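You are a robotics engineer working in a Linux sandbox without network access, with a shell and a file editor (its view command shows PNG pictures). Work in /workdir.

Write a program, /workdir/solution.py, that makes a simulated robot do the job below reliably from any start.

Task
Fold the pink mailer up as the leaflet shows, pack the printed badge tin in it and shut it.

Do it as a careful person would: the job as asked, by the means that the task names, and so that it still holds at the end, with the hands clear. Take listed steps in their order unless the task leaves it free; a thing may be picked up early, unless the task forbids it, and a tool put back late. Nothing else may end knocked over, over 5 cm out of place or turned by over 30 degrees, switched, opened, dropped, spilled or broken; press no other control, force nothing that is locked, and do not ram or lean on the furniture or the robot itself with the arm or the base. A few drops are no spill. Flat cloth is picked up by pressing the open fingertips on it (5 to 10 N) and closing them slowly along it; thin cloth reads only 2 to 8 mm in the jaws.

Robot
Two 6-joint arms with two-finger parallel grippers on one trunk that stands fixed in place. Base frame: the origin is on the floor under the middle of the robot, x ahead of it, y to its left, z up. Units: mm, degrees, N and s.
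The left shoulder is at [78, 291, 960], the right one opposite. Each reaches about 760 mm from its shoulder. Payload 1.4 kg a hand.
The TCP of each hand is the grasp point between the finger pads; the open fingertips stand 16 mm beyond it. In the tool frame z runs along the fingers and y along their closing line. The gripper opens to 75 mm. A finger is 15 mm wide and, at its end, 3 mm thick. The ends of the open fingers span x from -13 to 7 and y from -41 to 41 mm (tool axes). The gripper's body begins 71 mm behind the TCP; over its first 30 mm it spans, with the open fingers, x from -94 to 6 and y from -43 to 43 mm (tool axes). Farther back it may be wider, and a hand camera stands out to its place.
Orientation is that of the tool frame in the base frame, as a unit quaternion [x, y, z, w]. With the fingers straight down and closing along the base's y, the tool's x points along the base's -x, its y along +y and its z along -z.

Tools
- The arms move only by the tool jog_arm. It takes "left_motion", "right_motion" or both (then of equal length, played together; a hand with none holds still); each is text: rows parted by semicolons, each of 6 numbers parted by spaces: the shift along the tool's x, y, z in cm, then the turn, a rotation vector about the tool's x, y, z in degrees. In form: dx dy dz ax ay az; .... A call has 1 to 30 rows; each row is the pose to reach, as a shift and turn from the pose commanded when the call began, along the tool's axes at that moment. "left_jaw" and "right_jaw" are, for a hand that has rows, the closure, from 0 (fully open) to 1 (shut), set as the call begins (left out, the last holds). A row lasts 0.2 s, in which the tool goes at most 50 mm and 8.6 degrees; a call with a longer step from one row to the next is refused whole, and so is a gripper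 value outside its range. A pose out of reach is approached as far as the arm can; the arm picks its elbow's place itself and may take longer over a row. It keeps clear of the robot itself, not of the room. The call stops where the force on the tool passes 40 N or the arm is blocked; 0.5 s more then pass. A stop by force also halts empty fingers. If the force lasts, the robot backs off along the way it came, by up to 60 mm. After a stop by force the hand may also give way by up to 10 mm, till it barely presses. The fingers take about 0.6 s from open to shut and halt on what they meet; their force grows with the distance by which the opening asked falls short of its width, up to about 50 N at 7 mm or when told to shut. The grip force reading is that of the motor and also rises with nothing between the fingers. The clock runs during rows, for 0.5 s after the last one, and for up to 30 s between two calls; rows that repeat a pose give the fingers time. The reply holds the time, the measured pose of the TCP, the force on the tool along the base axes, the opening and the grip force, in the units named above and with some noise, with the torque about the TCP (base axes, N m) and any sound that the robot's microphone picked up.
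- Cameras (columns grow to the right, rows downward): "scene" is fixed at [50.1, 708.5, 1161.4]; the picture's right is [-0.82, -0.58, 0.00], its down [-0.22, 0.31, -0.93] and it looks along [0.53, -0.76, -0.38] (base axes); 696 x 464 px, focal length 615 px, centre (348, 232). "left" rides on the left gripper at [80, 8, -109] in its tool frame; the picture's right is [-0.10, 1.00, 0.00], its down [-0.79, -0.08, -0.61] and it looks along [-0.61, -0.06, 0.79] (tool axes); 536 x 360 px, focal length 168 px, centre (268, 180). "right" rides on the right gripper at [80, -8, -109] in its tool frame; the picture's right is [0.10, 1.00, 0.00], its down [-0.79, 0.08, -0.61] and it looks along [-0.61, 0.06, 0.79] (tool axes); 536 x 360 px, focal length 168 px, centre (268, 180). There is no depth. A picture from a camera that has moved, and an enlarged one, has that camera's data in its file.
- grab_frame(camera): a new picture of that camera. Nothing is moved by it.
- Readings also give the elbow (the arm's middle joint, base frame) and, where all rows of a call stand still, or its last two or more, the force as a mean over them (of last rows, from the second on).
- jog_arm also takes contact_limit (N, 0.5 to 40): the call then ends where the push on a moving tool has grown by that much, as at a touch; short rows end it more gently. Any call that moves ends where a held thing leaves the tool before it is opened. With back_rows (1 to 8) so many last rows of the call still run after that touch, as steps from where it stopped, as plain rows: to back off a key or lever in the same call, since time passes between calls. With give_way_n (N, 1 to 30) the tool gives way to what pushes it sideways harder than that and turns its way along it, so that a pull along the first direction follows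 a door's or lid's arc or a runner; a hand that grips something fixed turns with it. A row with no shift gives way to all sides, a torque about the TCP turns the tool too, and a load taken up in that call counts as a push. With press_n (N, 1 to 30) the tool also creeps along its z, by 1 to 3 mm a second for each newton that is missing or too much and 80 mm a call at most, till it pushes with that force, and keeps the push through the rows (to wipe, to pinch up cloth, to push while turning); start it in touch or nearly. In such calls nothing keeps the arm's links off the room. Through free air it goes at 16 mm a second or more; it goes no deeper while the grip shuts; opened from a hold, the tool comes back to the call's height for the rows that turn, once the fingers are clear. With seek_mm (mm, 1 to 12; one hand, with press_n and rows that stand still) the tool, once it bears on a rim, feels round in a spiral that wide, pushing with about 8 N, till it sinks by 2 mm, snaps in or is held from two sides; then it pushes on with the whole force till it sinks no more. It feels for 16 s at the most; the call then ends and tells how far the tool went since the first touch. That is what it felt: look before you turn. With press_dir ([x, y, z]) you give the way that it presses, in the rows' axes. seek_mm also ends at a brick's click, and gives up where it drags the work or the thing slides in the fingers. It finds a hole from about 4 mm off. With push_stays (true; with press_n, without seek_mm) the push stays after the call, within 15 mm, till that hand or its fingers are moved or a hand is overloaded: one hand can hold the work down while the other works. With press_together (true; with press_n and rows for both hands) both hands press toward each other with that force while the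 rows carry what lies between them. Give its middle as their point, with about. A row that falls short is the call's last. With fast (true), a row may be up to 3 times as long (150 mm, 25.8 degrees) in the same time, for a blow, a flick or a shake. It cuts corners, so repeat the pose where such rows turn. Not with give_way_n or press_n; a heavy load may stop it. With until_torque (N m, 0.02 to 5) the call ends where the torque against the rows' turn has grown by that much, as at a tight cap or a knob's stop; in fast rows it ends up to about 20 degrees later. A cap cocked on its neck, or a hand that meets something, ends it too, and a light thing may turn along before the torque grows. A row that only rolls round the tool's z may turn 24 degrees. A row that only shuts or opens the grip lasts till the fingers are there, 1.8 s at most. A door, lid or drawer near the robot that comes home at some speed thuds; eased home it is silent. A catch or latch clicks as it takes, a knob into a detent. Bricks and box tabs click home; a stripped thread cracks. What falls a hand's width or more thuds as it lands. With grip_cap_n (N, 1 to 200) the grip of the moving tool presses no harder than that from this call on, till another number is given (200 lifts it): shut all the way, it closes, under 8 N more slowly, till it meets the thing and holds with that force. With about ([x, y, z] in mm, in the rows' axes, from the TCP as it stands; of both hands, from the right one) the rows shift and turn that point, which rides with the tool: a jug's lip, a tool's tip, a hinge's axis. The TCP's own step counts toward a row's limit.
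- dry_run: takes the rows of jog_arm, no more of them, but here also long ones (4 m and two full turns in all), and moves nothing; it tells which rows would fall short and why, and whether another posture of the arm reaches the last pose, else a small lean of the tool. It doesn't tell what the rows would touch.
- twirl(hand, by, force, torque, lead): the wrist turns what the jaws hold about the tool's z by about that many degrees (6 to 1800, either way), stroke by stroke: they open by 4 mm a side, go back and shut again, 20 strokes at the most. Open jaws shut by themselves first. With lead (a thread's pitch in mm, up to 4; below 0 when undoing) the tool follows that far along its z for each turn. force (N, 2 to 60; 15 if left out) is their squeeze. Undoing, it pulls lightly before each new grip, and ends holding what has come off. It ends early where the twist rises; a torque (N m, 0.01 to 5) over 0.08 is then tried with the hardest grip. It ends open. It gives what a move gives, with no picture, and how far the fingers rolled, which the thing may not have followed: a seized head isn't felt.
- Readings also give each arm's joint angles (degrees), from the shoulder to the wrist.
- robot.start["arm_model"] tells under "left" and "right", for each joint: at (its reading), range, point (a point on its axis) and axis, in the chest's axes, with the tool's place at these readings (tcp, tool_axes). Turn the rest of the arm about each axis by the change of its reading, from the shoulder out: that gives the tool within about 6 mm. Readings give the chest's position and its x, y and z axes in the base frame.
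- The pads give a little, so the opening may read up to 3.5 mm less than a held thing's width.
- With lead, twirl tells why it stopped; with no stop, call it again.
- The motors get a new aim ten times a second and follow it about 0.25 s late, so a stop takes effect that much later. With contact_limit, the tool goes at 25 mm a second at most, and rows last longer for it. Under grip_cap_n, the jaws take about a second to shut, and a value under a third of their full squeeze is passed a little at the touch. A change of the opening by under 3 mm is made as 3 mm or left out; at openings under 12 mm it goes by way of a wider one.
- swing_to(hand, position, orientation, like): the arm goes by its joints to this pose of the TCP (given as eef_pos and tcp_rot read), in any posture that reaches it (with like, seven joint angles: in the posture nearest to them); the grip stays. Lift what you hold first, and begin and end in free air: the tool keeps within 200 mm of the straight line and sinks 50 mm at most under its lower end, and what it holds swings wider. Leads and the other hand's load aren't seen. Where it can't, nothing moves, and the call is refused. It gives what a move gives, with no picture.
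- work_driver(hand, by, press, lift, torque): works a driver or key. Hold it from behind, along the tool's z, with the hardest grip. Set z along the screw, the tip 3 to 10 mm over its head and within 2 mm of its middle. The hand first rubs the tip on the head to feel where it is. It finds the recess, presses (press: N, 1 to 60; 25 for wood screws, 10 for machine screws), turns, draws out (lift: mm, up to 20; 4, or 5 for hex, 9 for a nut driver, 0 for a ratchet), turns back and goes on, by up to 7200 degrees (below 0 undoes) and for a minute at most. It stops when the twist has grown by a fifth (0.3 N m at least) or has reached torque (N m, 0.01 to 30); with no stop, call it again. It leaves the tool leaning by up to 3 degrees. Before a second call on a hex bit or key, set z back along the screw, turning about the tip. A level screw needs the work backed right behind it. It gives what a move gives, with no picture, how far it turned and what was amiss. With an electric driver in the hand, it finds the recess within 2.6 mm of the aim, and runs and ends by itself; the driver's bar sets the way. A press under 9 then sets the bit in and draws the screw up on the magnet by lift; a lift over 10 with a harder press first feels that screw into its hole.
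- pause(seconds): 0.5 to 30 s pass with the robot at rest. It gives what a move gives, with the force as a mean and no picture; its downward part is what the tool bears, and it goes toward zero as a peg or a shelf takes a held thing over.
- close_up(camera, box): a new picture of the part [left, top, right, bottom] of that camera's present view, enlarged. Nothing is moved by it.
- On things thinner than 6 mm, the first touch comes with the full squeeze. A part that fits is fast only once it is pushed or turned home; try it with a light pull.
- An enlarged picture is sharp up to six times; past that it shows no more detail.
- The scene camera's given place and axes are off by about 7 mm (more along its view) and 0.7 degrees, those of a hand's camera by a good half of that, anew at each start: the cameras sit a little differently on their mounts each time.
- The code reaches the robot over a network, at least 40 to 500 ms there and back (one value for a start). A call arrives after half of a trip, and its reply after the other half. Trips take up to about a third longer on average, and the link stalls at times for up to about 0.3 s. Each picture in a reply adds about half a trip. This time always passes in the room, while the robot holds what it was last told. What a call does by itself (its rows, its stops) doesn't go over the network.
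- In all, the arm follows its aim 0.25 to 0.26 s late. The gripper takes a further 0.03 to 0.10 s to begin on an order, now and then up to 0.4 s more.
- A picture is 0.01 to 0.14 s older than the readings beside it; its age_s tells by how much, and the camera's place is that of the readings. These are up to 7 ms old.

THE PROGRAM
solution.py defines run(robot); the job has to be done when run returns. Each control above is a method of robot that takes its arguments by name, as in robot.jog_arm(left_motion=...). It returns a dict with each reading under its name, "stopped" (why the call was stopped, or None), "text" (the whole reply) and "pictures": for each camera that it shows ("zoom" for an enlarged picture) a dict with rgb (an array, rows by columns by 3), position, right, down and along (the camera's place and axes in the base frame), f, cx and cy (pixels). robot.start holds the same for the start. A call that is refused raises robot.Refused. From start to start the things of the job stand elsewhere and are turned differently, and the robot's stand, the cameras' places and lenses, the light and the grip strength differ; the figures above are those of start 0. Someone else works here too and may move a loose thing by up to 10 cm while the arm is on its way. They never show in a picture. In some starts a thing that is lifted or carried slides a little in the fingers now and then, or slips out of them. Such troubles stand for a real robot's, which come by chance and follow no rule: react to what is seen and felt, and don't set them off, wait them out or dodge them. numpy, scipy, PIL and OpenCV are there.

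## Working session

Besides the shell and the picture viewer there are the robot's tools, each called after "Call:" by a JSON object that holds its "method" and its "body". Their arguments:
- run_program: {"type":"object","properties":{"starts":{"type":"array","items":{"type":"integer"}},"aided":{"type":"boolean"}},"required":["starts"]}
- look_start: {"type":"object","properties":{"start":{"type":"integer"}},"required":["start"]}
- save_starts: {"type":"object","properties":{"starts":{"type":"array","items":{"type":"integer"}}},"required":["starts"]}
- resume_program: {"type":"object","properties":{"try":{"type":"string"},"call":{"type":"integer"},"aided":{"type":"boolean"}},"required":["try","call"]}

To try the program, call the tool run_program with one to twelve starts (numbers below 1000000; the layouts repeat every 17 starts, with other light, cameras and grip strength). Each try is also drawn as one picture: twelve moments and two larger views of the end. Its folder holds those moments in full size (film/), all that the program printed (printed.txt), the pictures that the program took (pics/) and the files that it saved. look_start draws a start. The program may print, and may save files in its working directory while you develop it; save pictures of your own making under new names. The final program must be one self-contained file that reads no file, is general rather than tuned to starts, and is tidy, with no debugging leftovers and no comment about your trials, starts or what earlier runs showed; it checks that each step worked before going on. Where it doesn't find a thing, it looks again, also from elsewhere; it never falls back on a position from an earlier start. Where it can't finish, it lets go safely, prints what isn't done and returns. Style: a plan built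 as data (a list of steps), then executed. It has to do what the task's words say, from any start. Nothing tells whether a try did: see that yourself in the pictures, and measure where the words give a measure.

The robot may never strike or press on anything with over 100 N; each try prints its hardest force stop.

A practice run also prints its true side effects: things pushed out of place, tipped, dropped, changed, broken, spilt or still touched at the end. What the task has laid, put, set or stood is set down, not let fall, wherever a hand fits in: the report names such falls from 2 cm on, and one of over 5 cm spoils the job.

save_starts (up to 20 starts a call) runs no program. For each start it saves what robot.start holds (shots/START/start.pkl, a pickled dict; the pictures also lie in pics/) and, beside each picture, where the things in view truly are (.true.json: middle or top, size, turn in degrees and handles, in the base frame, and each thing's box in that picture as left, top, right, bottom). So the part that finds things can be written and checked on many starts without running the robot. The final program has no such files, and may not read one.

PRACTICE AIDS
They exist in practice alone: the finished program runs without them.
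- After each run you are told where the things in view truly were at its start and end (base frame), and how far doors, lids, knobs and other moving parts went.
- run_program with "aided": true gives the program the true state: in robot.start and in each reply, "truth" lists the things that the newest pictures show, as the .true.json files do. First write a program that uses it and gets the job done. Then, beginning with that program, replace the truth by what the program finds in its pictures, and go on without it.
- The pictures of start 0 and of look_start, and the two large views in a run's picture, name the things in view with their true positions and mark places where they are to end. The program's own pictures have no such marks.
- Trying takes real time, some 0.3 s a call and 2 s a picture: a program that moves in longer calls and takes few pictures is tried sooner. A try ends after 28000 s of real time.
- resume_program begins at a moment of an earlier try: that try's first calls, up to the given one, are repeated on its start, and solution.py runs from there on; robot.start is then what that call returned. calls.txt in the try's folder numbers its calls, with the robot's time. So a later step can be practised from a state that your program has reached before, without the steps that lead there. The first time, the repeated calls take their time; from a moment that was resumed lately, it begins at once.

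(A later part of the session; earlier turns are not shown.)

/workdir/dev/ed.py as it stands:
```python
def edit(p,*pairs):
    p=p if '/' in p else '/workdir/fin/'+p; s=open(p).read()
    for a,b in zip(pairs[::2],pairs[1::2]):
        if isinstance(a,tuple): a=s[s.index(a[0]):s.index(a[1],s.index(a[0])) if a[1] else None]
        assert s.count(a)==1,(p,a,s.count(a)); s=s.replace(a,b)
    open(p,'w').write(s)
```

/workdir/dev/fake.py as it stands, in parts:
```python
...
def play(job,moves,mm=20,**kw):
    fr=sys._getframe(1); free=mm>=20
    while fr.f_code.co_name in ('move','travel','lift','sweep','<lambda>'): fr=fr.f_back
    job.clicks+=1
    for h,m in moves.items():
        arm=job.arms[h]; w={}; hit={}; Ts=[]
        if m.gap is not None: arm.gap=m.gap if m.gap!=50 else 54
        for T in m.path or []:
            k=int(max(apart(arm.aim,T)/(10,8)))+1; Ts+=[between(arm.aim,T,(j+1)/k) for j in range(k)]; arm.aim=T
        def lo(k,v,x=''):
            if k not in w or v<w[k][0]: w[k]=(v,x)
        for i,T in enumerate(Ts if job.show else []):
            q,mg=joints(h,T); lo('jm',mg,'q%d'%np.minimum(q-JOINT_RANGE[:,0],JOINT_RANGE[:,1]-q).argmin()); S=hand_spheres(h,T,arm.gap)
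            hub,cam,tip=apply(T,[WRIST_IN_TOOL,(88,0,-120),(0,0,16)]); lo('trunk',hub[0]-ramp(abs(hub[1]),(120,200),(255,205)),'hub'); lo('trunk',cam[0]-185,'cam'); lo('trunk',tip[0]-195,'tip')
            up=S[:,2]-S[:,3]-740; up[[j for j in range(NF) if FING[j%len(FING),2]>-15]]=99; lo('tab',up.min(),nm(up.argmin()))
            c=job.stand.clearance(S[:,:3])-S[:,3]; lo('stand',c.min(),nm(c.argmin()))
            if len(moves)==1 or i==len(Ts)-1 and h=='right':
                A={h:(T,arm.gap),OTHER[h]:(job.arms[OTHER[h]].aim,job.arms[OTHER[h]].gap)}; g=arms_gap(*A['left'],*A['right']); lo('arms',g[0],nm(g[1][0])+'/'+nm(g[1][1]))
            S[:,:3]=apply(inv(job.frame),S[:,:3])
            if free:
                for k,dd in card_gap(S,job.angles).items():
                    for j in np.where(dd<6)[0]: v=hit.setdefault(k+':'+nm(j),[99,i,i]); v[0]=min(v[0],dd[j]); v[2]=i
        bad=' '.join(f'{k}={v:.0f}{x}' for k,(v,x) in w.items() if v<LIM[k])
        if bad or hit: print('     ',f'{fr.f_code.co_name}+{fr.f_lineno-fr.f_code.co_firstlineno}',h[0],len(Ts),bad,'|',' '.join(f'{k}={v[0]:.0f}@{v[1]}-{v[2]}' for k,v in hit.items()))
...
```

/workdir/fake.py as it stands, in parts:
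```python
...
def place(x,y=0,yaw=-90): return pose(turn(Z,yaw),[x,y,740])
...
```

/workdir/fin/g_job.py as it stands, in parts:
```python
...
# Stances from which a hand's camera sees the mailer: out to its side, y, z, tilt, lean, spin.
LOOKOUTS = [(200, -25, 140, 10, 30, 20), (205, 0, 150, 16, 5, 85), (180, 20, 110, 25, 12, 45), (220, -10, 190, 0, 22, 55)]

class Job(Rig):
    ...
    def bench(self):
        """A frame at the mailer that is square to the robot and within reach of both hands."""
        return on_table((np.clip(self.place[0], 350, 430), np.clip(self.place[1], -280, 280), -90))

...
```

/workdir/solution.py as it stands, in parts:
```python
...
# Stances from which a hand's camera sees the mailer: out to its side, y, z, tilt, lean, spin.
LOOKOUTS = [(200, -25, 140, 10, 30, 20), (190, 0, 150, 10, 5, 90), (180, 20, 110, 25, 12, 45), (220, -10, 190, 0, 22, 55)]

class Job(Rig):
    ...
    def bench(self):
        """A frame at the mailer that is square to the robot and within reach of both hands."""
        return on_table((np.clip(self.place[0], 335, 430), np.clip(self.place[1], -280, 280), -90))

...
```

```bash
cd /workdir && cat fin/k_lid.py fin/z_plan.py; cat dev/wrap.py dev/fake.py dev/mk.py dev/f.sh dev/log.sh dev/ed.py
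```

```text
# ---------------------------------------------------------------- the lid

def bend_wing(job, hand):
    """Pinches a wing of the lid and turns it forward."""
    wing, before = hand + " wing", job.angles
    flat = {**before, wing: 0}
    grip = riding(wing, flat, astride(wing, flat, (OUT[hand] * 111, 183), attitude(hand, 27, 0, 90)))
    job.expect(wing, 0, 65, 85)
    job.expect("tuck", -25, before["tuck"] - 5, 10)
    job.travel(hand, backed(grip(before), 60), 40)
    pinch(job, hand, grip(before))
    job.sweep(hand, lambda a: grip({**before, wing: a}), before[wing], 122, step=6, dwell=2)
    job.sweep(hand, lambda a: grip({**before, wing: a}), 122, 64, step=7)
    job.move(hand, gap=30)
    job.move(hand, backed(job.here(hand), 60), mm=12)
    job.look()


def crease_wing(job, hand):
    """Sweeps a bent wing on to the lid with one finger and squeezes both between the fingers."""
    s, wing, before, rot = OUT[hand], hand + " wing", job.angles, attitude(hand, 55, 0, 90)
    rest, squeeze = before[wing], 14

    def frame_at(angle):
        return panel_frames({**before, wing: angle})[wing]

    def tool_at(angle):
        return at_tip(rot, apply(frame_at(angle), (s * ramp(angle, (90, 145), (113, 116)), 175, 0)), 50, -Y, -6)

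    job.expect(wing, rest - 10, 92, 108)
    job.travel(hand, shifted(tool_at(rest - 10), s * 45, 0, 30), 50)
    job.move(hand, tool_at(rest - 10), mm=12)
    job.sweep(hand, tool_at, rest - 10, 140,
              lambda a: frame_at(a)[:3, 2] * ramp(a, (rest - 5, rest + 5, 120, 150), (0, 1.5, 4.3, 4.8)))
    both = at_tip(rot, apply(panel_frames(before)["lid"], (s * 32, 170, squeeze / 2)))
    job.move(hand, *(shifted(both, s * out, -3, 0) for out in (14, 7, 0)), gap=26, push=-2 * s * X, mm=19)
    job.move(hand, both, both, both, gap=squeeze, push=NO_PUSH, mm=19)
    job.move(hand, shifted(both, s * 10, -12, 0), shifted(both, s * 20, -24, 0), gap=FULL_GAP, mm=19)
    job.move(hand, shifted(job.here(hand), s * 70, 0, 30), mm=12)
    job.look()


def bend_tuck(job, hand):
    """Pinches the tuck flap from above and leans it forward."""
    before = job.angles
    grip = riding("tuck", before, astride("tuck", before, (OUT[hand] * 10, 243), attitude(hand, 35, 0, 90)))

    def tool_at(angle):
        return grip({**before, "tuck": angle, "lid": before["lid"] - angle / 6})

    job.expect("tuck", -10, 22, 40)
    job.travel(hand, stance(hand, 140, 50, 225, 35, 0, 90), 50)
    job.move(hand, backed(tool_at(0), 50))
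    pinch(job, hand, tool_at(0))
    job.sweep(hand, tool_at, 0, 56, lambda a: 2.5 * Y, dwell=3)
    job.sweep(hand, tool_at, 56, 25, step=8)
    job.move(hand, gap=50)
    job.move(hand, backed(job.here(hand), 50), stance(hand, 140, 20, 225, 35, 10, 90), mm=19)
    job.look()


def crease_tuck(job, hand):
    """Curls the leaning tuck flap down, with its edge riding on the fingers' sloping back."""
    s, before = OUT[hand], job.angles
    rest = before["tuck"]

    def edge(angle, y=266.8):
        return apply(panel_frames({**before, "tuck": angle})["tuck"], (s * 25, y, 0))

    def tool_at(angle):
        rot = attitude(hand, ramp(angle, (70, 140), (50, 30)), ramp(angle, (90, 150), (0, 22)))
        return pose(rot, edge(angle) - rot @ (-24, 0, TIP - 20))

    def push_at(angle):
        way = unit((s * 25, 57, 54) - edge(angle))
        lever = abs(np.cross(edge(0, 219.1) - edge(angle), way)[0])
        return way * min(10, 3.1 * min(angle - rest + 20, 25 + 0.42 * angle) / lever)

    job.expect("tuck", rest - 10, 82, 100)
    job.expect("lid", -16, before["lid"], 24)
    job.travel(hand, shifted(tool_at(rest), s * 120, 0, 35), 0)
    job.move(hand, shifted(tool_at(rest), 0, 0, 35))
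    job.move(hand, tool_at(rest), mm=8)
    job.sweep(hand, tool_at, rest, 145, push_at, step=4, dwell=3)
    job.sweep(hand, tool_at, 145, 70, step=8)
    job.move(hand, shifted(job.here(hand), s * 40, 0, 25), shifted(job.here(hand), s * 120, 0, 25), mm=19)
    job.look()


def crease_lid(job, hand):
    """Folds the lid forward by pressing down on its ridge."""
    s, before = OUT[hand], job.angles

    def tool_at(angle):
        ridge = apply(panel_frames({**before, "lid": angle})["lid"], PANELS["tuck"].crease)
        return at_tip(attitude(hand, 35, ramp(angle, (0, 70), (-10, 8))), ridge + (0, -1.5, 3))

    def push_at(angle):
        return -Z * 1.2 / max(sin(angle), 0.24) - Y * ramp(angle, (0, 14), (1, 0))

    first = tool_at(before["lid"])
    job.expect("lid", -10, 38, 56)
    job.travel(hand, shifted(first, s * 130, 0, 25), 0)
    job.move(hand, shifted(first, 0, 0, 22))
    job.move(hand, first, mm=6)
    job.move(hand, push=push_at(before["lid"]))
    job.sweep(hand, tool_at, before["lid"], 72, push_at, step=3, dwell=3)
    job.sweep(hand, tool_at, 72, 35, step=6)
    job.move(hand, shifted(job.here(hand), 0, 0, 25), shifted(job.here(hand), s * 120, 0, 25), mm=19)
    job.look()


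def shut_lid(job, hand):
    """One hand spans lid and tuck flap and steers the flap in behind the front wall; the other presses the lid home."""
    s, other, before = OUT[hand], OTHER[hand], job.angles
    rest = before["lid"]

    def lid(angle):
        return panel_frames({**before, "lid": angle})["lid"]

    span = (apply(panel_frames({**before, "lid": 58, "tuck": 114})["tuck"], (0, 243, 0)) - apply(lid(58), (0, 165.4, 0)))
    slope = math.degrees(math.atan2(span[2], -span[1]))

    def spanning(angle, gap):
        return at_tip(attitude(hand, 33, slope + angle - 58, 90), apply(lid(angle), (s * 32, 165.4, 0)), gap, Y, 5)

    def push_at(angle):
        return lid(angle)[:3, 2] * (angle - rest + 20) / 28

    def pressing(angle):
        return at_tip(attitude(other, 40, 0, 90), apply(lid(angle), (-s * 44, 197, 0)), corner=5)

    job.expect("lid", 20, 90, 96)
    job.expect("tuck", 60, 90, 130)
    first = spanning(rest, FULL_GAP)
    job.travel(hand, shifted(first, s * 110, 0, 75), FULL_GAP)
    job.move(hand, shifted(first, 0, 0, 75))
    job.move(hand, first, mm=10)
    job.sweep(hand, lambda a: spanning(a, FULL_GAP), rest, 58, push_at, step=3)
    for gap in (66, 57, norm(span)):
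        job.move(hand, spanning(58, gap), gap=gap, mm=19)
    job.sweep(hand, lambda a: spanning(a, norm(span)), 58, 73, push_at, step=3)
    job.travel(other, shifted(pressing(73), -s * 110, 0, 50), 0)
    job.move(other, shifted(pressing(73), 0, 0, 30), mm=19)
    job.move(other, pressing(78), push=-1.5 * Z, mm=6)
    way_out = ((0, -3, 3), (0, -8, 10), (0, -8, 45), (s * 110, -8, 60))
    job.move(hand, *(shifted(job.here(hand), *by) for by in way_out), gap=70, push=NO_PUSH, mm=12)
    job.sweep(other, pressing, 78, 91, lambda a: -3 * Z, step=3)
    job.move(other, push=-12 * Z)
    job.lift(other, 130)
    job.look()


# ---------------------------------------------------------------- the plan

# A step's goal is a test, or the ranges in which creases have to rest; a step without one checks itself.
Step = namedtuple("Step", "name hold act arguments goal tries", defaults=((), None, 3))
ON_FLOOR, ON_FLAP = Press("right", 65, -20, 60, 42, 0, 24), Press("right", 170, 0, 72, 35, 0, 28)
BY_BACK_WALL = Press("right", 45, 17, 13, 38, 7, 26)
INSIDE = {hand: Press(hand, 42, -8, 30, 30, 7, 16) for hand in HANDS}
CLAMP = {hand: Clamp(hand, 12) for hand in HANDS}
BACK_WALL_STEPS = [
    Step("lift the back wall", ON_FLOOR, lever_wall, ("left", "back", 64, -14, 48), {"back": (20, 100)}, 5),
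    Step("raise the back wall", ON_FLOOR, raise_back_wall, ("left",), {"back": (42, 100)}),
    Step("crease the back wall", ON_FLAP, crease_back_wall, ("left",), {"back": (80, 100)}),
]
PLAN = [
    Step("find the mailer, the tin and the leaflet", None, survey, tries=4),
    Step("set the tin aside", None, park_tin, tries=5),
    Step("lay the blank square before the robot", None, lay_out, (), laid_out, 9),
    Step("sight the blank where it lies now", None, recalibrate),
    *BACK_WALL_STEPS,
    Step("slide the blank forward", None, slide_box, (), at_box_site),
    Step("lift the front wall", BY_BACK_WALL, lever_wall, ("left", "front", 44, 12, 57), {"front": (13, 100)}, 5),
    Step("raise the front wall", BY_BACK_WALL, push_front_wall, ("left", 92), {"front": (38, 100)}),
    Step("straighten the left front ear", BY_BACK_WALL._replace(force=14), flatten_ear, ("left",), {"left front ear": (-20, 10)}),
    Step("crease the front wall", BY_BACK_WALL, crease_front_wall, ("left",), {"front": (80, 100)}),
    *(Step(f"fold the {hand} {wall} ear in", INSIDE[OTHER[hand]], fold_ear, (hand, wall), {f"{hand} {wall} ear": (83, 110)})
      for hand in HANDS for wall in ("front", "back")),
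    Step("square the walls", INSIDE["left"], square_walls, ("right",), {"front": (81, 95), "back": (81, 95)}),
    *(Step(f"lift the {hand} side flap", None, rock, (hand,), {hand + " outer": (15, 100)}) for hand in HANDS),
    *(step for hand in ("right", "left") for step in (
        Step(f"roll the {hand} side over the ears", INSIDE[OTHER[hand]], roll_side, (hand,),
             {hand + " outer": (76, 100), hand + " top": (60, 100), hand + " inner": (75, 125)}),
        Step(f"lock the {hand} side", INSIDE[OTHER[hand]]._replace(force=6), lock_side, (hand,)))),
    Step("pack the tin", None, pack_tin, (), None, 1),
    *(step for hand, site in (("left", (388, 41, -84)), ("right", (380, -40, -96))) for step in (
        Step(f"bring the {hand} wing within reach", CLAMP[OTHER[hand]], carry_box, site),
        Step(f"bend the {hand} wing", CLAMP[OTHER[hand]], bend_wing, (hand,), {hand + " wing": (48, 100)}),
        Step(f"crease the {hand} wing", CLAMP[OTHER[hand]], crease_wing, (hand,), {hand + " wing": (84, 105)}))),
    Step("bend the tuck flap", CLAMP["left"], bend_tuck, ("right",), {"tuck": (14, 100)}),
    Step("crease the tuck flap", CLAMP["left"], crease_tuck, ("right",), {"tuck": (72, 100)}),
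    Step("bring the box between the hands", CLAMP["left"], carry_box, (390, 0, -94)),
    Step("crease the lid", None, crease_lid, ("right",), {"lid": (28, 100)}),
    Step("tuck the flap in and shut the lid", None, shut_lid, ("right",), {"lid": (85, 100)}, 2),
]


def reached(job, goal):
    if callable(goal):
        return goal(job)
    return all(low <= job.angles[crease] <= high for crease, (low, high) in goal.items())


def carry_out(job, step):
    """Works at a step until its goal is seen to be reached."""
    trouble = "it doesn't stay as it should"
    for job.attempt in range(step.tries):
        if step.goal and reached(job, step.goal):
            return
        try:
            keep_hold(job, step.hold)
            step.act(job, *step.arguments)
            if not step.goal or reached(job, step.goal):
                return
        except (Setback, job.robot.Refused) as setback:
            trouble = setback
            job.let_go()
            if job.front_edge is not None:
                job.look()
    raise Setback(trouble)


def run(robot):
    job = Job(robot)
    for number, step in enumerate(PLAN):
        try:
            carry_out(job, step)
        except (Setback, robot.Refused) as setback:
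            job.let_go()
            print(f"Stopped: {setback}. Not done: " + "; ".join(left.name for left in PLAN[number:]) + ".")
            return
    print("The mailer is folded, packed and shut.")

# ===== dev wrapper
import pickle,sys,time,traceback
from PIL import Image
np.set_printoptions(precision=0,suppress=True,linewidth=200)
class Proxy:
    def __init__(s,r):
        s.r=r; s.start=r.start; s.Refused=r.Refused; s.n=0; s.T={}; s.f=open('log.txt','w'); s.t=0; s.scene=r.start.get('pictures',{}).get('scene'); s.note(r.start); s.step=-1; s.old={}; s.olds={}; s.where=""
    def log(s,*a): print(f'[{s.n}]',*a,file=s.f,flush=True)
    def note(s,r):
        for t in (r.get('truth') or []): s.T[t['name'].replace('pink mailer ','').replace(' wall top',' top').replace(' wall','').replace('lid wing','wing').replace(' flap','')]=dict(t,n=s.n)
        s.t=r.get('t',s.t)
        if 'left_eef_pos' in r: s.last=r
        for l in r['text'].split('\n'):
            if l.startswith('heard'): s.log(l)
    def __getattr__(s,k):
        def f(**a):
            try: r=getattr(s.r,k)(**a)
            except s.Refused as e: s.n+=1; s.log('REFUSED',k,e); raise
            s.n+=1; s.note(r); return r
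        return f
def short(k): return ''.join(w[0] for w in k.split()) if ' ' in k else k
def truth_of(P,since):
    ang={k:v['now'] for k,v in P.T.items() if 'now' in v and v['n']>since and k in PANELS}; m=P.T.get('pink mailer')
    if not m or m['n']<=since: return None,ang
    fr=panel_frames(ang); A=[(0,0,0)];Q=[m['centre']]
    for k in ang:
        if PANELS[k].parent=='floor': A.append(PANELS[k].crease);Q.append(P.T[k]['pivot'])
    return least_squares(lambda x:np.r_[(apply(on_table(x),A)-Q)[:,:2].ravel(),x[2]-m['yaw']],[*m['centre'][:2],m['yaw']]).x,ang
def state(job,since,tag):
    P=job.robot; pl,ang=truth_of(P,since); m=P.T.get('pink mailer',{}); old=getattr(P,'old',{}); P.old=dict(job.angles)
    P.log(tag,job.place,'' if pl is None else 'err %s'%(job.place-pl),f"TILT {m['tilt']}" if m.get('tilt') else '',' '.join(f"{short(k)}={v:.0f}"+(f"({ang[k]:.0f})" if k in ang and abs(ang[k]-v)>2.5 else '') for k,v in job.angles.items() if abs(v-old.get(k,0))>2.5 or abs(ang.get(k,v)-v)>4))
def snap(job,name):
    P=job.robot; p=P.scene; d=np.r_[job.place[:2],790]-p['position']; z=d@p['along']; w=min(210*p['f']/z,347)
    u=np.clip(p['cx']+p['f']*(d@p['right'])/z,w,696-w); v=np.clip(p['cy']+p['f']*(d@p['down'])/z,w*2/3,464-w*2/3); n=P.n
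    ims=[cv2.resize(P.close_up(camera='scene',box=[int(x) for x in (u-w,v-w*2/3,u+w,v+w*2/3)])['pictures']['zoom']['rgb'],(536,360))]+[P.grab_frame(camera=h)['pictures'][h]['rgb'] for h in name[1:]]
    Image.fromarray(np.hstack(ims)).save(f's{n:03d}_{name[0]}.png'); pl,ang=truth_of(P,n); old=getattr(P,'olds',{}); P.olds={**old,**ang}
    P.log('   snap',pl,P.T.get('pink mailer',{}).get('tilt') or '',' '.join(f'{short(k)}={v:.0f}' for k,v in ang.items() if abs(v-old.get(k,0))>1.5))
_fit,_look,_play,_init,_fe,_ft=fit_mailer,Job.look,Rig.play,Setback.__init__,fit_errors,find_tin
_vi=View.__init__
def vi(s,p,c,b): _vi(s,p,c,b); s.raw=({k:p[k] for k in ('rgb','f','cx','cy')},b)
View.__init__=vi
def fit_mailer(views,place,angles,unsure,*a,**k):
    r=_fit(views,place,angles,unsure,*a,**k); PX.shares.append(round(r[2],2))
    pickle.dump(([(v.raw[0],v.camera,v.raw[1]) for v in views],place,angles,unsure,a,truth_of(PX,PX.n-len(views)-2)),open(f'look{PX.n:03d}.pkl','wb')); return r
def fit_errors(*a):
    r=_fe(*a); PX.log('calib',[len(x) for x in a[0]],'misfit %.2f'%r[2]); return r
def find_tin(views,*a,**k):
    r=_ft(views,*a,**k); t=PX.T.get('printed badge tin'); PX.log('tin',r,t and (t['centre'],t['yaw']))
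    if len(views)<5: pickle.dump(([(v.raw[0],v.camera,v.raw[1]) for v in views],a,k,t),open(f'tin{PX.n:03d}.pkl','wb'))
    return r
def look(job,*a,**k):
    n=PX.n; PX.shares=[]
    try: _look(job,*a,**k)
    finally: state(job,n,f'  look{PX.shares}'.replace('np.float64',''))
def play(job,moves,*a,**k):
    fr=sys._getframe(1)
    while fr.f_code.co_name in ('move','travel','lift','sweep','<lambda>'): fr=fr.f_back
    PX.where=f'{fr.f_code.co_name}+{fr.f_lineno-fr.f_code.co_firstlineno}'
    try: _play(job,moves,*a,**k)
    finally:
        if job.place is not None:
            for h in moves:
                arm=job.arms[h]; B=inv(job.frame); c=tip_of(B@arm.aim); e=tip_of(B@arm.tool)-c
                if PX.step in TRACE or norm(e)>11: PX.log('   ',PX.where,h[0],'aim',c,'err',e,'push',B[:3,:3]@arm.push,'gap',arm.gap)
    if PX.step in SNAP and fr.f_code.co_name not in ('views','calibrate','take','leave','let_go'): snap(job,(PX.where,list(moves)[0]))
def init(s,*a): _init(s,*a); PX.log('SETBACK',getattr(PX,'where',''),str(a[0])[:230])
Job.look,Rig.play,Setback.__init__=look,play,init
def run(robot):
    global PX
    PX=Proxy(robot); PX.shares=[]; job=Job(PX); first=0; states={}
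    if RESUME:
        d,first,PX.n,PX.scene,PX.T=pickle.loads(RESUME)
        for h in HANDS: job.arms[h].__dict__.update(d['arms'][h])
        d.pop('arms'); d['holds']={h:(Press if len(v)>3 else Clamp)(*v) for h,v in d['holds'].items()}; d['stand']=Stand(*d['stand']); d['rounds']=[[Sighting(Shot(*s),c,w) for s,c,w in r] for r in d['rounds']]; job.__dict__.update(d)
    try:
        for i,step in list(enumerate(PLAN))[first:LAST+1]:
            PX.step=i; PX.log(f'STEP {i} {step.name} t={PX.t:.0f}')
            try: carry_out(job,step)
            except (Setback,robot.Refused) as e: PX.log('GAVE UP',e); print('GAVE UP',i,step.name,e); job.let_go(); return
            if i==0: PX.log('edges',np.r_[job.front_edge,job.right_edge,job.stand.frame[0,3]],'site',job.flat_site)
            if step.act in (survey,recalibrate): state(job,PX.n-8,'  at')
            PX.pause(seconds=.5); d={k:v for k,v in job.__dict__.items() if k!='robot'}; d['arms']={h:a.__dict__ for h,a in job.arms.items()}; d['stand']=tuple(job.stand); d['holds']={h:tuple(v) for h,v in job.holds.items()}; d['rounds']=[[(tuple(s._replace(picture=None)),c,w) for s,c,w in r] for r in job.rounds]
            states[PX.n]=pickle.dumps((d,i+1,PX.n,{k:v for k,v in PX.scene.items() if k!='rgb'},PX.T)); pickle.dump(states,open('states.pkl','wb'))
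        PX.log(f'END t={PX.t:.0f}')
    except Exception: PX.log("CRASH",[l[:110] for l in traceback.format_exc().splitlines() if "^^" not in l][-5:]); print('CRASH')
"""fake.py layouts first last [show] : ideal dry run"""
import sys,glob,pickle
exec(''.join(open(f).read() for f in sorted(glob.glob('fin/[a-z]_*.py'))))
exec(open('src/shape.py').read())
np.set_printoptions(precision=0,suppress=True,linewidth=200)
NF=len(FING)*2
def nm(i): return ('tip' if FING[i%len(FING),2]>5 else 'fing') if i<NF else 'rail' if i<NF+42 else 'mot' if i<NF+46 else 'cam' if i<NF+55 else 'arm'
def card_gap(S,ang):
    out={}
    for k,F in panel_frames(ang).items():
        p=apply(inv(F),S[:,:3]); o=PANELS[k][3]; a=o[:,None];e=np.roll(o,-1,0)[:,None]-a
        t=np.clip(((p[:,:2]-a)*e).sum(-1)/(e*e).sum(-1),0,1); d2=np.linalg.norm(p[:,:2]-a-t[...,None]*e,axis=-1).min(0)*~inside(o,p)
        out[k]=np.hypot(d2,p[:,2]-1.4)-1.4-S[:,3]
    return out
class R0:
    start={h+k:v for h in HANDS for k,v in (('_tcp_rot',[0,1,0,0]),('_eef_pos',[380,70+SIDE[h]*210,880]),('_finger_gap',0))}; Refused=KeyError
LIM={'jm':6,'trunk':0,'tab':8,'arms':28,'stand':8}
def play(job,moves,mm=20,**kw):
    fr=sys._getframe(1); free=mm>=20
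    while fr.f_code.co_name in ('move','travel','lift','sweep','<lambda>'): fr=fr.f_back
    for h,m in moves.items():
        arm=job.arms[h]; w={}; hit={}; Ts=[]
        if m.gap is not None: arm.gap=m.gap if m.gap!=50 else 54
        for T in m.path or []:
            k=int(max(apart(arm.aim,T)/(10,8)))+1; Ts+=[between(arm.aim,T,(j+1)/k) for j in range(k)]; arm.aim=T
        def lo(k,v,x=''):
            if k not in w or v<w[k][0]: w[k]=(v,x)
        for i,T in enumerate(Ts if job.show else []):
            q,mg=joints(h,T); lo('jm',mg,'q%d'%np.minimum(q-JOINT_RANGE[:,0],JOINT_RANGE[:,1]-q).argmin()); S=hand_spheres(h,T,arm.gap)
            hub,cam,tip=apply(T,[WRIST_IN_TOOL,(88,0,-120),(0,0,16)]); lo('trunk',hub[0]-ramp(abs(hub[1]),(120,200),(255,205)),'hub'); lo('trunk',cam[0]-185,'cam'); lo('trunk',tip[0]-195,'tip')
            up=S[:,2]-S[:,3]-740; up[[j for j in range(NF) if FING[j%len(FING),2]>-15]]=99; lo('tab',up.min(),nm(up.argmin()))
            c=job.stand.clearance(S[:,:3])-S[:,3]; lo('stand',c.min(),nm(c.argmin()))
            if len(moves)==1 or i==len(Ts)-1 and h=='right':
                A={h:(T,arm.gap),OTHER[h]:(job.arms[OTHER[h]].aim,job.arms[OTHER[h]].gap)}; g=arms_gap(*A['left'],*A['right']); lo('arms',g[0],nm(g[1][0])+'/'+nm(g[1][1]))
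            S[:,:3]=apply(inv(job.frame),S[:,:3])
            if free:
                for k,dd in card_gap(S,job.angles).items():
                    for j in np.where(dd<6)[0]: v=hit.setdefault(k+':'+nm(j),[99,i,i]); v[0]=min(v[0],dd[j]); v[2]=i
        bad=' '.join(f'{k}={v:.0f}{x}' for k,(v,x) in w.items() if v<LIM[k])
        if bad or hit: print('     ',f'{fr.f_code.co_name}+{fr.f_lineno-fr.f_code.co_firstlineno}',h[0],len(Ts),bad,'|',' '.join(f'{k}={v[0]:.0f}@{v[1]}-{v[2]}' for k,v in hit.items()))
Rig.play=play; Rig.anchor=lambda *a:None; Rig.shoot=Rig.view=lambda *a:None; Arm.tool=property(lambda s:getattr(s,'aim',s.reading))
fit_mailer=lambda v,p,a,*x:(p,a,1); find_tin=lambda *a,**k:job.tin
def calibrate(job,bench):
    for v in SURVEY: job.play({h:Move(job.route(h,on_table(bench)@stance(h,*v)),0) for h in HANDS},40)
_drag=drag
def drag(job,spots,course,*a):
    if job.show: print('   drag',*[v[:2] for v in spots.values()],job.place,course[-1])
    _drag(job,spots,course,*a)
L=pickle.load(open('dev/layouts.pkl','rb'))
def make(i):
    job=Job(R0); job.place,job.tin,st,job.front_edge,job.right_edge=L[i]; job.stand=Stand(*st); job.flat_site, job.box_site = choose_flat_site(job), np.array([max(400, job.front_edge + 115), 40, -90]); return job
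if __name__=='__main__':
  for i in (L if sys.argv[1]=='all' else map(int,sys.argv[1].split(','))):
    job=make(i); print('==',i,job.flat_site,job.tin)
    for n,step in list(enumerate(PLAN))[1:int(sys.argv[3])+1]:
        job.show=n>=int(sys.argv[2]); t=job.tin
        if job.show and len(sys.argv)>4: print(' ',n,step.name)
        try: carry_out(job,step)
        except Setback as e: print('FAIL',n,e); break
        if t is not job.tin and job.show: print('   tin',job.tin)
#!/usr/bin/env python3
"""mk.py [last=N] [snap=a,b] [trace=a,b] [res=RUN:CALL] [extra=file] | final"""
import sys,glob,pickle,py_compile,os
os.chdir('/workdir'); A=dict((a.split('=')+[''])[:2] for a in sys.argv[1:])
s=''.join(open(f).read() for f in sorted(glob.glob('fin/[a-z]_*.py')))
if 'final' not in A:
    res=None
    if 'res' in A: r,c=A['res'].split(':'); res=pickle.load(open(glob.glob(f'runs/{r}/states.pkl')[0],'rb'))[int(c)]
    s+=f"\nLAST={A.get('last',99)}\nSNAP=[{A.get('snap','')}]\nTRACE=SNAP+[{A.get('trace','')}]\nRESUME={res!r}\n"+open('dev/wrap.py').read()+(open(A['extra']).read() if 'extra' in A else '')
open('solution.py','w').write(s); py_compile.compile('solution.py',doraise=True)
#!/bin/bash
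cd /workdir; python3 dev/fake.py "$@" 2>&1 | sed -E 's/\. / /g; s/\.\]/]/g; s/ +/ /g; s/\[ /[/g' | cut -c1-150 | grep -v "fing/fing | $\|pinch+4\|lever_wall+12 l 2 |"
#!/bin/bash
# log.sh [grep pattern] [run]
N=${2:-$(ls /workdir/runs | tail -1 | cut -d_ -f1)}
for R in $(ls -dv /workdir/runs/${N}_*); do echo "== $(basename $R)"; grep -E "${1:-.}" $R/log.txt | sed -E 's/\. / /g; s/\.\]/]/g; s/ +/ /g; s/\[ /[/g' | cut -c1-${W:-200}; done
def edit(p,*pairs):
    p=p if '/' in p else '/workdir/fin/'+p; s=open(p).read()
    for a,b in zip(pairs[::2],pairs[1::2]):
        if isinstance(a,tuple): a=s[s.index(a[0]):s.index(a[1],s.index(a[0])) if a[1] else None]
        assert s.count(a)==1,(p,a,s.count(a)); s=s.replace(a,b)
    open(p,'w').write(s)
```

```bash
cd /workdir && ls runs | tail -5 && python3 - <<'E'
import sys; sys.path.insert(0,'dev')
from ed import edit
edit('g_job.py','np.clip(self.place[0], 335, 430)','np.clip(self.place[0], 350, 430)',
 '(190, 0, 150, 10, 5, 90)','(205, 0, 150, 16, 5, 85)')
edit('/workdir/dev/fake.py',"    for h,m in moves.items():\n        arm=job.arms[h]; w={}","    job.clicks+=1\n    for h,m in moves.items():\n        arm=job.arms[h]; w={}")
E
time dev/f.sh 2 1 40 show
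```

```text
049_start4
050_start11
050_start2
051_start11
051_start2
== 2 [329 40 -87] [322 -163 -21]
 1 set the tin aside
 tin [465 -290 -90]
 2 lay the blank square before the robot
 drag [0 35] [303 64 16] [388 -3 16]
 drag [-24 175] [24 -81] [388 -3 16] [348 5 -38]
 drag [-93 96] [115 -13] [348 5 -38] [329 40 -87]
 3 sight the blank where it lies now
 4 lift the back wall
 5 raise the back wall
 6 crease the back wall
 7 slide the blank forward
 drag [-132 -0] [132 0] [329 40 -87] [400 40 -90]
 8 lift the front wall
 9 raise the front wall
 10 straighten the left front ear
 flatten_ear+13 l 17 trunk=-10hub | 
 flatten_ear+14 l 5 trunk=-8hub | 
 flatten_ear+20 l 6 trunk=-2hub | 
 11 crease the front wall
 12 fold the left front ear in
 13 fold the left back ear in
 14 fold the right front ear in
 15 fold the right back ear in
 16 square the walls
 17 lift the left side flap
 18 lift the right side flap
 19 roll the right side over the ears
 20 lock the right side
 21 roll the left side over the ears
 22 lock the left side
 23 pack the tin
 tin [395 40 -90]
 24 bring the left wing within reach
 25 bend the left wing
 26 crease the left wing
 27 bring the right wing within reach
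 28 bend the right wing
 29 crease the right wing
 30 bend the tuck flap
 31 crease the tuck flap
 32 bring the box between the hands
 33 crease the lid
 34 tuck the flap in and shut the lid
real	0m21.595s
user	0m21.613s
sys	0m0.084s
```

```bash
cd /workdir && dev/mk.py && python3 dev/mock.py 2 2>&1 | tail -8
```

```text
mock ok t=1203 calls=577
```

Call:
{"method": "run_program", "body": {"starts": [2,11,13,15], "aided": true}}

```text
start 2: the program ran to its end; ended at 1003 s after 492 calls; force stops 0; side effects: none; picture: runs/052_start2/film.png
truly, at the start (base frame, mm): pink mailer middle [308.0, 65.0, 741.0], turned 16.0 degrees; printed badge tin middle [326.0, -163.0, 752.0], turned 158.0 degrees; pink mailer inside top [306.0, 69.0, 743.0], turned 16.0 degrees; pink mailer right back ear middle [395.0, 176.0, 741.0], turned to 0.0 degrees (shut 90.0, open 0.0); pink mailer back wall middle [285.0, 145.0, 741.0], turned to -0.0 degrees (shut 90.0, open 0.0); pink mailer right lid wing middle [359.0, 252.0, 741.0], turned to 0.0 degrees (shut 90.0, open 0.0); pink mailer right outer wall middle [423.0, 99.0, 741.0], turned to -0.0 degrees (shut 90.0, open 0.0); pink mailer right wall top middle [452.0, 107.0, 741.0], turned to 0.0 degrees (shut 90.0, open 0.0); pink mailer lid middle [262.0, 223.0, 741.0], turned to -0.0 degrees (shut 90.0, open 0.0); pink mailer right inner wall middle [480.0, 115.0, 741.0], turned to 0.0 degrees (shut 90.0, open 0.0); pink mailer right front ear middle [440.0, 19.0, 741.0], turned to -0.0 degrees (shut 90.0, open 0.0); pink mailer front wall middle [331.0, -14.0, 741.0], turned to 0.0 degrees (shut 90.0, open 0.0); pink mailer tuck flap middle [240.0, 298.0, 741.0], turned to -0.0 degrees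 (shut 90.0, open 0.0); pink mailer left back ear middle [175.0, 112.0, 741.0], turned to 0.0 degrees (shut 90.0, open 0.0); pink mailer left lid wing middle [164.0, 196.0, 741.0], turned to 0.0 degrees (shut 90.0, open 0.0); pink mailer left outer wall middle [192.0, 32.0, 741.0], turned to -0.0 degrees (shut 90.0, open 0.0)
truly, at the end (base frame, mm): pink mailer middle [384.0, 30.0, 741.0], turned -83.0 degrees; printed badge tin middle [466.0, -291.0, 752.0], turned 90.0 degrees; pink mailer inside top [388.0, 30.0, 743.0], turned -83.0 degrees; pink mailer left lid wing middle [441.0, 138.0, 850.0], turned to 1.0 degrees (shut 90.0, open 0.0); pink mailer left inner wall middle [364.0, 200.0, 776.0], turned to 1.0 degrees (shut 90.0, open 0.0); pink mailer right lid wing middle [465.0, -63.0, 850.0], turned to 0.4 degrees (shut 90.0, open 0.0); pink mailer left wall top middle [367.0, 174.0, 764.0], turned to 1.0 degrees (shut 90.0, open 0.0); pink mailer right wall top middle [395.0, -60.0, 795.0], turned to 74.5 degrees (shut 90.0, open 0.0); pink mailer right front ear middle [361.0, -64.0, 769.0], turned to 89.5 degrees (shut 90.0, open 0.0); pink mailer right outer wall middle [395.0, -63.0, 768.0], turned to 89.6 degrees (shut 90.0, open 0.0); pink mailer left outer wall middle [370.0, 147.0, 752.0], turned to 23.3 degrees (shut 90.0, open 0.0); pink mailer left back ear middle [408.0, 123.0, 769.0], turned to 89.5 degrees (shut 90.0, open 0.0); pink mailer right inner wall middle [394.0, -56.0, 770.0], turned to 104.5 degrees (shut 90.0, open 0.0); pink mailer right back ear middle [429.0, -56.0, 769.0], turned to 89.5 degrees (shut 90.0, open 0.0); pink mailer left front ear middle [339.0, 114.0, 769.0], turned to 91.8 degrees (shut 90.0, open 0.0);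 pink mailer tuck flap middle [463.0, 39.0, 926.0], turned to -1.3 degrees (shut 90.0, open 0.0)
truly, parts that move: pink mailer right back ear turns from 90 (shut) to 0 (open) degrees: 0 at the start, -25.7 to 169.5 on the way, 89.5 at the end; pink mailer back wall turns from 90 (shut) to 0 (open) degrees: -0 at the start, -0 to 147.9 on the way, 83.2 at the end; pink mailer right lid wing turns from 90 (shut) to 0 (open) degrees: 0 at the start, -1.2 to 0.4 on the way, 0.4 at the end; pink mailer right outer wall turns from 90 (shut) to 0 (open) degrees: -0 at the start, -0 to 90.2 on the way, 89.6 at the end; pink mailer right wall top turns from 90 (shut) to 0 (open) degrees: 0 at the start, -0.3 to 80.4 on the way, 74.5 at the end; pink mailer lid turns from 90 (shut) to 0 (open) degrees: -0 at the start, -0.6 to 8.4 on the way, -0.4 at the end; pink mailer right inner wall turns from 90 (shut) to 0 (open) degrees: 0 at the start, 0 to 111.8 on the way, 104.5 at the end; pink mailer right front ear turns from 90 (shut) to 0 (open) degrees: -0 at the start, -28.5 to 172 on the way, 89.5 at the end
GAVE UP 20 lock the right side the tabs don't click home

start 11: the program ran to its end; ended at 1534 s after 684 calls; force stops 0; side effects: none; picture: runs/052_start11/film.png
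truly, at the start (base frame, mm): pink mailer middle [480.0, 286.0, 741.0], turned 61.0 degrees; printed badge tin middle [523.0, -117.0, 752.0], turned -58.0 degrees; pink mailer inside top [477.0, 288.0, 743.0], turned 61.0 degrees; pink mailer tuck flap middle [268.0, 403.0, 741.0], turned to -0.0 degrees (shut 90.0, open 0.0); pink mailer right lid wing middle [384.0, 455.0, 741.0], turned to 0.0 degrees (shut 90.0, open 0.0); pink mailer lid middle [336.0, 366.0, 741.0], turned to -0.0 degrees (shut 90.0, open 0.0); pink mailer right back ear middle [464.0, 426.0, 741.0], turned to 0.0 degrees (shut 90.0, open 0.0); small yellow t-shirt middle [447.0, 858.0, 775.0], its own corners (two of the hem, then the upper outer ends) [[369.0, 851.0, 745.0], [441.0, 861.0, 745.0], [498.0, 757.0, 745.0], [393.0, 933.0, 745.0]], the middle of its top edge [532.0, 834.0, 749.0], 21% lying open; pink mailer back wall middle [407.0, 326.0, 741.0], turned to -0.0 degrees (shut 90.0, open 0.0); pink mailer left lid wing middle [286.0, 278.0, 741.0], turned to 0.0 degrees (shut 90.0, open 0.0); pink mailer right wall top middle [553.0, 417.0, 741.0], turned to 0.0 degrees (shut 90.0, open 0.0); pink mailer right inner wall middle [567.0, 443.0, 741.0], turned to 0.0 degrees (shut 90.0, open 0.0); pink mailer right outer wall middle [538.0, 391.0, 741.0], turned to -0.0 degrees (shut 90.0, open 0.0); shirt tote middle [552.0, 845.0, 770.0], turned -90.0 degrees; pink mailer left back ear middle [353.0, 225.0, 741.0], turned to 0.0 degrees (shut 90.0, open 0.0)
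truly, at the end (base frame, mm): pink mailer right wall top middle [363.0, -92.0, 795.0], turned to 80.2 degrees (shut 90.0, open 0.0); pink mailer left wall top middle [390.0, 86.0, 795.0], turned to 80.7 degrees (shut 90.0, open 0.0); pink mailer right outer wall middle [362.0, -95.0, 768.0], turned to 89.6 degrees (shut 90.0, open 0.0); pink mailer right inner wall middle [363.0, -88.0, 770.0], turned to 99.0 degrees (shut 90.0, open 0.0); pink mailer left outer wall middle [390.0, 90.0, 768.0], turned to 89.5 degrees (shut 90.0, open 0.0); pink mailer lid middle [377.0, -3.0, 792.0], turned to 91.3 degrees (shut 90.0, open 0.0); pink mailer front wall middle [320.0, 6.0, 768.0], turned to 89.4 degrees (shut 90.0, open 0.0)
truly, parts that move: pink mailer tuck flap turns from 90 (shut) to 0 (open) degrees: -0 at the start, -17.3 to 144.5 on the way, 88.2 at the end; pink mailer right lid wing turns from 90 (shut) to 0 (open) degrees: 0 at the start, -1.8 to 164.8 on the way, 88.8 at the end; pink mailer lid turns from 90 (shut) to 0 (open) degrees: -0 at the start, -6.5 to 91.4 on the way, 91.3 at the end; pink mailer right back ear turns from 90 (shut) to 0 (open) degrees: 0 at the start, -27.7 to 169 on the way, 89.5 at the end; pink mailer back wall turns from 90 (shut) to 0 (open) degrees: -0 at the start, -0 to 148.8 on the way, 91.1 at the end; pink mailer left lid wing turns from 90 (shut) to 0 (open) degrees: 0 at the start, 0 to 166.3 on the way, 88.8 at the end; pink mailer right wall top turns from 90 (shut) to 0 (open) degrees: 0 at the start, -0.3 to 92.5 on the way, 80.2 at the end; pink mailer right inner wall turns from 90 (shut) to 0 (open) degrees: 0 at the start, -0.1 to 110.7 on the way, 99 at the end

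start 13: the program ran to its end; ended at 955 s after 457 calls; force stops 2, the hardest at 40 N; side effects: none; picture: runs/052_start13/film.png
truly, at the start (base frame, mm): pink mailer middle [420.0, 148.0, 741.0], turned -98.0 degrees; printed badge tin middle [464.0, -148.0, 752.0], turned -80.0 degrees; pink mailer inside top [424.0, 148.0, 743.0], turned -98.0 degrees; pink mailer left front ear middle [356.0, 273.0, 741.0], turned to -0.0 degrees (shut 90.0, open 0.0); pink mailer left outer wall middle [437.0, 267.0, 741.0], turned to -0.0 degrees (shut 90.0, open 0.0); pink mailer left wall top middle [441.0, 297.0, 741.0], turned to 0.0 degrees (shut 90.0, open 0.0); pink mailer left inner wall middle [446.0, 326.0, 741.0], turned to 0.0 degrees (shut 90.0, open 0.0); pink mailer front wall middle [338.0, 160.0, 741.0], turned to 0.0 degrees (shut 90.0, open 0.0); pink mailer left back ear middle [517.0, 250.0, 741.0], turned to 0.0 degrees (shut 90.0, open 0.0); pink mailer back wall middle [503.0, 136.0, 741.0], turned to -0.0 degrees (shut 90.0, open 0.0); pink mailer left lid wing middle [599.0, 225.0, 741.0], turned to 0.0 degrees (shut 90.0, open 0.0); pink mailer right front ear middle [323.0, 46.0, 741.0], turned to -0.0 degrees (shut 90.0, open 0.0); pink mailer right outer wall middle [403.0, 29.0, 741.0], turned to -0.0 degrees (shut 90.0, open 0.0); pink mailer lid middle [583.0, 125.0, 741.0], turned to -0.0 degrees (shut 90.0, open 0.0); pink mailer right wall top middle [399.0, 0.0, 741.0], turned to 0.0 degrees (shut 90.0, open 0.0); pink mailer right back ear middle [485.0, 23.0, 741.0], turned to 0.0 degrees (shut 90.0, open 0.0)
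truly, at the end (base frame, mm): pink mailer middle [280.0, 220.0, 741.0], turned -142.0 degrees; printed badge tin middle [457.0, -291.0, 752.0], turned -90.0 degrees; pink mailer left lid wing middle [397.0, 235.0, 851.0], turned to 0.7 degrees (shut 90.0, open 0.0); pink mailer tuck flap middle [318.0, 171.0, 927.0], turned to -0.9 degrees (shut 90.0, open 0.0); pink mailer lid middle [317.0, 173.0, 849.0], turned to -0.1 degrees (shut 90.0, open 0.0); pink mailer left inner wall middle [393.0, 308.0, 795.0], turned to 24.6 degrees (shut 90.0, open 0.0); pink mailer left back ear middle [373.0, 251.0, 767.0], turned to 85.5 degrees (shut 90.0, open 0.0); pink mailer left front ear middle [333.0, 302.0, 767.0], turned to 85.9 degrees (shut 90.0, open 0.0); pink mailer left wall top middle [393.0, 308.0, 766.0], turned to 44.3 degrees (shut 90.0, open 0.0); pink mailer left outer wall middle [373.0, 292.0, 752.0], turned to 23.8 degrees (shut 90.0, open 0.0); pink mailer back wall middle [315.0, 175.0, 768.0], turned to 88.4 degrees (shut 90.0, open 0.0); pink mailer front wall middle [245.0, 266.0, 768.0], turned to 88.1 degrees (shut 90.0, open 0.0); pink mailer right lid wing middle [236.0, 112.0, 851.0], turned to 1.3 degrees (shut 90.0, open 0.0); pink mailer right wall top middle [209.0, 165.0, 795.0], turned to 75.2 degrees (shut 90.0, open 0.0); pink mailer right inner wall middle [212.0, 167.0, 770.0], turned to 103.8 degrees (shut 90.0, open 0.0); pink mailer right outer wall middle [206.0, 163.0, 768.0], turned to 89.7 degrees (shut 90.0, open 0.0)
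truly, parts that move: pink mailer left front ear turns from 90 (shut) to 0 (open) degrees: -0 at the start, -47 to 172 on the way, 85.9 at the end; pink mailer left outer wall turns from 90 (shut) to 0 (open) degrees: -0 at the start, -0 to 90.1 on the way, 23.8 at the end; pink mailer left wall top turns from 90 (shut) to 0 (open) degrees: 0 at the start, 0 to 98.7 on the way, 44.3 at the end; pink mailer left inner wall turns from 90 (shut) to 0 (open) degrees: 0 at the start, 0 to 111.1 on the way, 24.6 at the end; pink mailer front wall turns from 90 (shut) to 0 (open) degrees: 0 at the start, 0 to 151.8 on the way, 88.1 at the end; pink mailer left back ear turns from 90 (shut) to 0 (open) degrees: 0 at the start, -27.8 to 168.5 on the way, 85.5 at the end; pink mailer back wall turns from 90 (shut) to 0 (open) degrees: -0 at the start, -0 to 148.4 on the way, 88.4 at the end; pink mailer left lid wing turns from 90 (shut) to 0 (open) degrees: 0 at the start, 0 to 6.2 on the way, 0.7 at the end
GAVE UP 22 lock the left side the mailer is not to be seen as expected

start 15: the program ran to its end; ended at 1211 s after 582 calls; force stops 0; side effects: none; picture: runs/052_start15/film.png
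truly, at the start (base frame, mm): pink mailer middle [419.0, 141.0, 741.0], turned -99.0 degrees; printed badge tin middle [426.0, -218.0, 752.0], turned -117.0 degrees; pink mailer inside top [423.0, 141.0, 743.0], turned -99.0 degrees; pink mailer left front ear middle [356.0, 267.0, 741.0], turned to -0.0 degrees (shut 90.0, open 0.0); pink mailer right inner wall middle [391.0, -36.0, 741.0], turned to 0.0 degrees (shut 90.0, open 0.0); pink mailer front wall middle [337.0, 154.0, 741.0], turned to 0.0 degrees (shut 90.0, open 0.0); pink mailer right wall top middle [395.0, -7.0, 741.0], turned to 0.0 degrees (shut 90.0, open 0.0); pink mailer right front ear middle [320.0, 41.0, 741.0], turned to -0.0 degrees (shut 90.0, open 0.0); pink mailer left outer wall middle [437.0, 260.0, 741.0], turned to -0.0 degrees (shut 90.0, open 0.0); pink mailer right outer wall middle [400.0, 23.0, 741.0], turned to -0.0 degrees (shut 90.0, open 0.0); pink mailer left wall top middle [442.0, 289.0, 741.0], turned to 0.0 degrees (shut 90.0, open 0.0); pink mailer left inner wall middle [447.0, 318.0, 741.0], turned to 0.0 degrees (shut 90.0, open 0.0); pink mailer right back ear middle [482.0, 15.0, 741.0], turned to 0.0 degrees (shut 90.0, open 0.0); pink mailer left back ear middle [517.0, 242.0, 741.0], turned to 0.0 degrees (shut 90.0, open 0.0); pink mailer back wall middle [501.0, 128.0, 741.0], turned to -0.0 degrees (shut 90.0, open 0.0); pink mailer right lid wing middle [567.0, 15.0, 741.0], turned to 0.0 degrees (shut 90.0, open 0.0)
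truly, at the end (base frame, mm): pink mailer right wall top middle [373.0, -92.0, 795.0], turned to 79.5 degrees (shut 90.0, open 0.0); pink mailer left wall top middle [391.0, 88.0, 795.0], turned to 81.1 degrees (shut 90.0, open 0.0); pink mailer right outer wall middle [373.0, -95.0, 768.0], turned to 89.6 degrees (shut 90.0, open 0.0); pink mailer left outer wall middle [391.0, 91.0, 768.0], turned to 89.5 degrees (shut 90.0, open 0.0); pink mailer right inner wall middle [374.0, -88.0, 770.0], turned to 99.6 degrees (shut 90.0, open 0.0); pink mailer lid middle [382.0, -2.0, 792.0], turned to 91.2 degrees (shut 90.0, open 0.0); pink mailer back wall middle [438.0, -7.0, 768.0], turned to 91.2 degrees (shut 90.0, open 0.0); pink mailer front wall middle [325.0, 4.0, 768.0], turned to 89.3 degrees (shut 90.0, open 0.0); mailer leaflet middle [801.0, 58.0, 873.0], turned -83.0 degrees
truly, parts that move: pink mailer left front ear turns from 90 (shut) to 0 (open) degrees: -0 at the start, -34.1 to 171.9 on the way, 89.5 at the end; pink mailer right inner wall turns from 90 (shut) to 0 (open) degrees: 0 at the start, 0 to 111.3 on the way, 99.6 at the end; pink mailer front wall turns from 90 (shut) to 0 (open) degrees: 0 at the start, 0 to 148.5 on the way, 89.3 at the end; pink mailer right wall top turns from 90 (shut) to 0 (open) degrees: 0 at the start, -0.4 to 90.9 on the way, 79.5 at the end; pink mailer right front ear turns from 90 (shut) to 0 (open) degrees: -0 at the start, -32.9 to 172 on the way, 89.5 at the end; pink mailer left outer wall turns from 90 (shut) to 0 (open) degrees: -0 at the start, -0 to 90 on the way, 89.5 at the end; pink mailer right outer wall turns from 90 (shut) to 0 (open) degrees: -0 at the start, -0 to 90.4 on the way, 89.6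 at the end; pink mailer left wall top turns from 90 (shut) to 0 (open) degrees: 0 at the start, 0 to 98.4 on the way, 81.1 at the end
```

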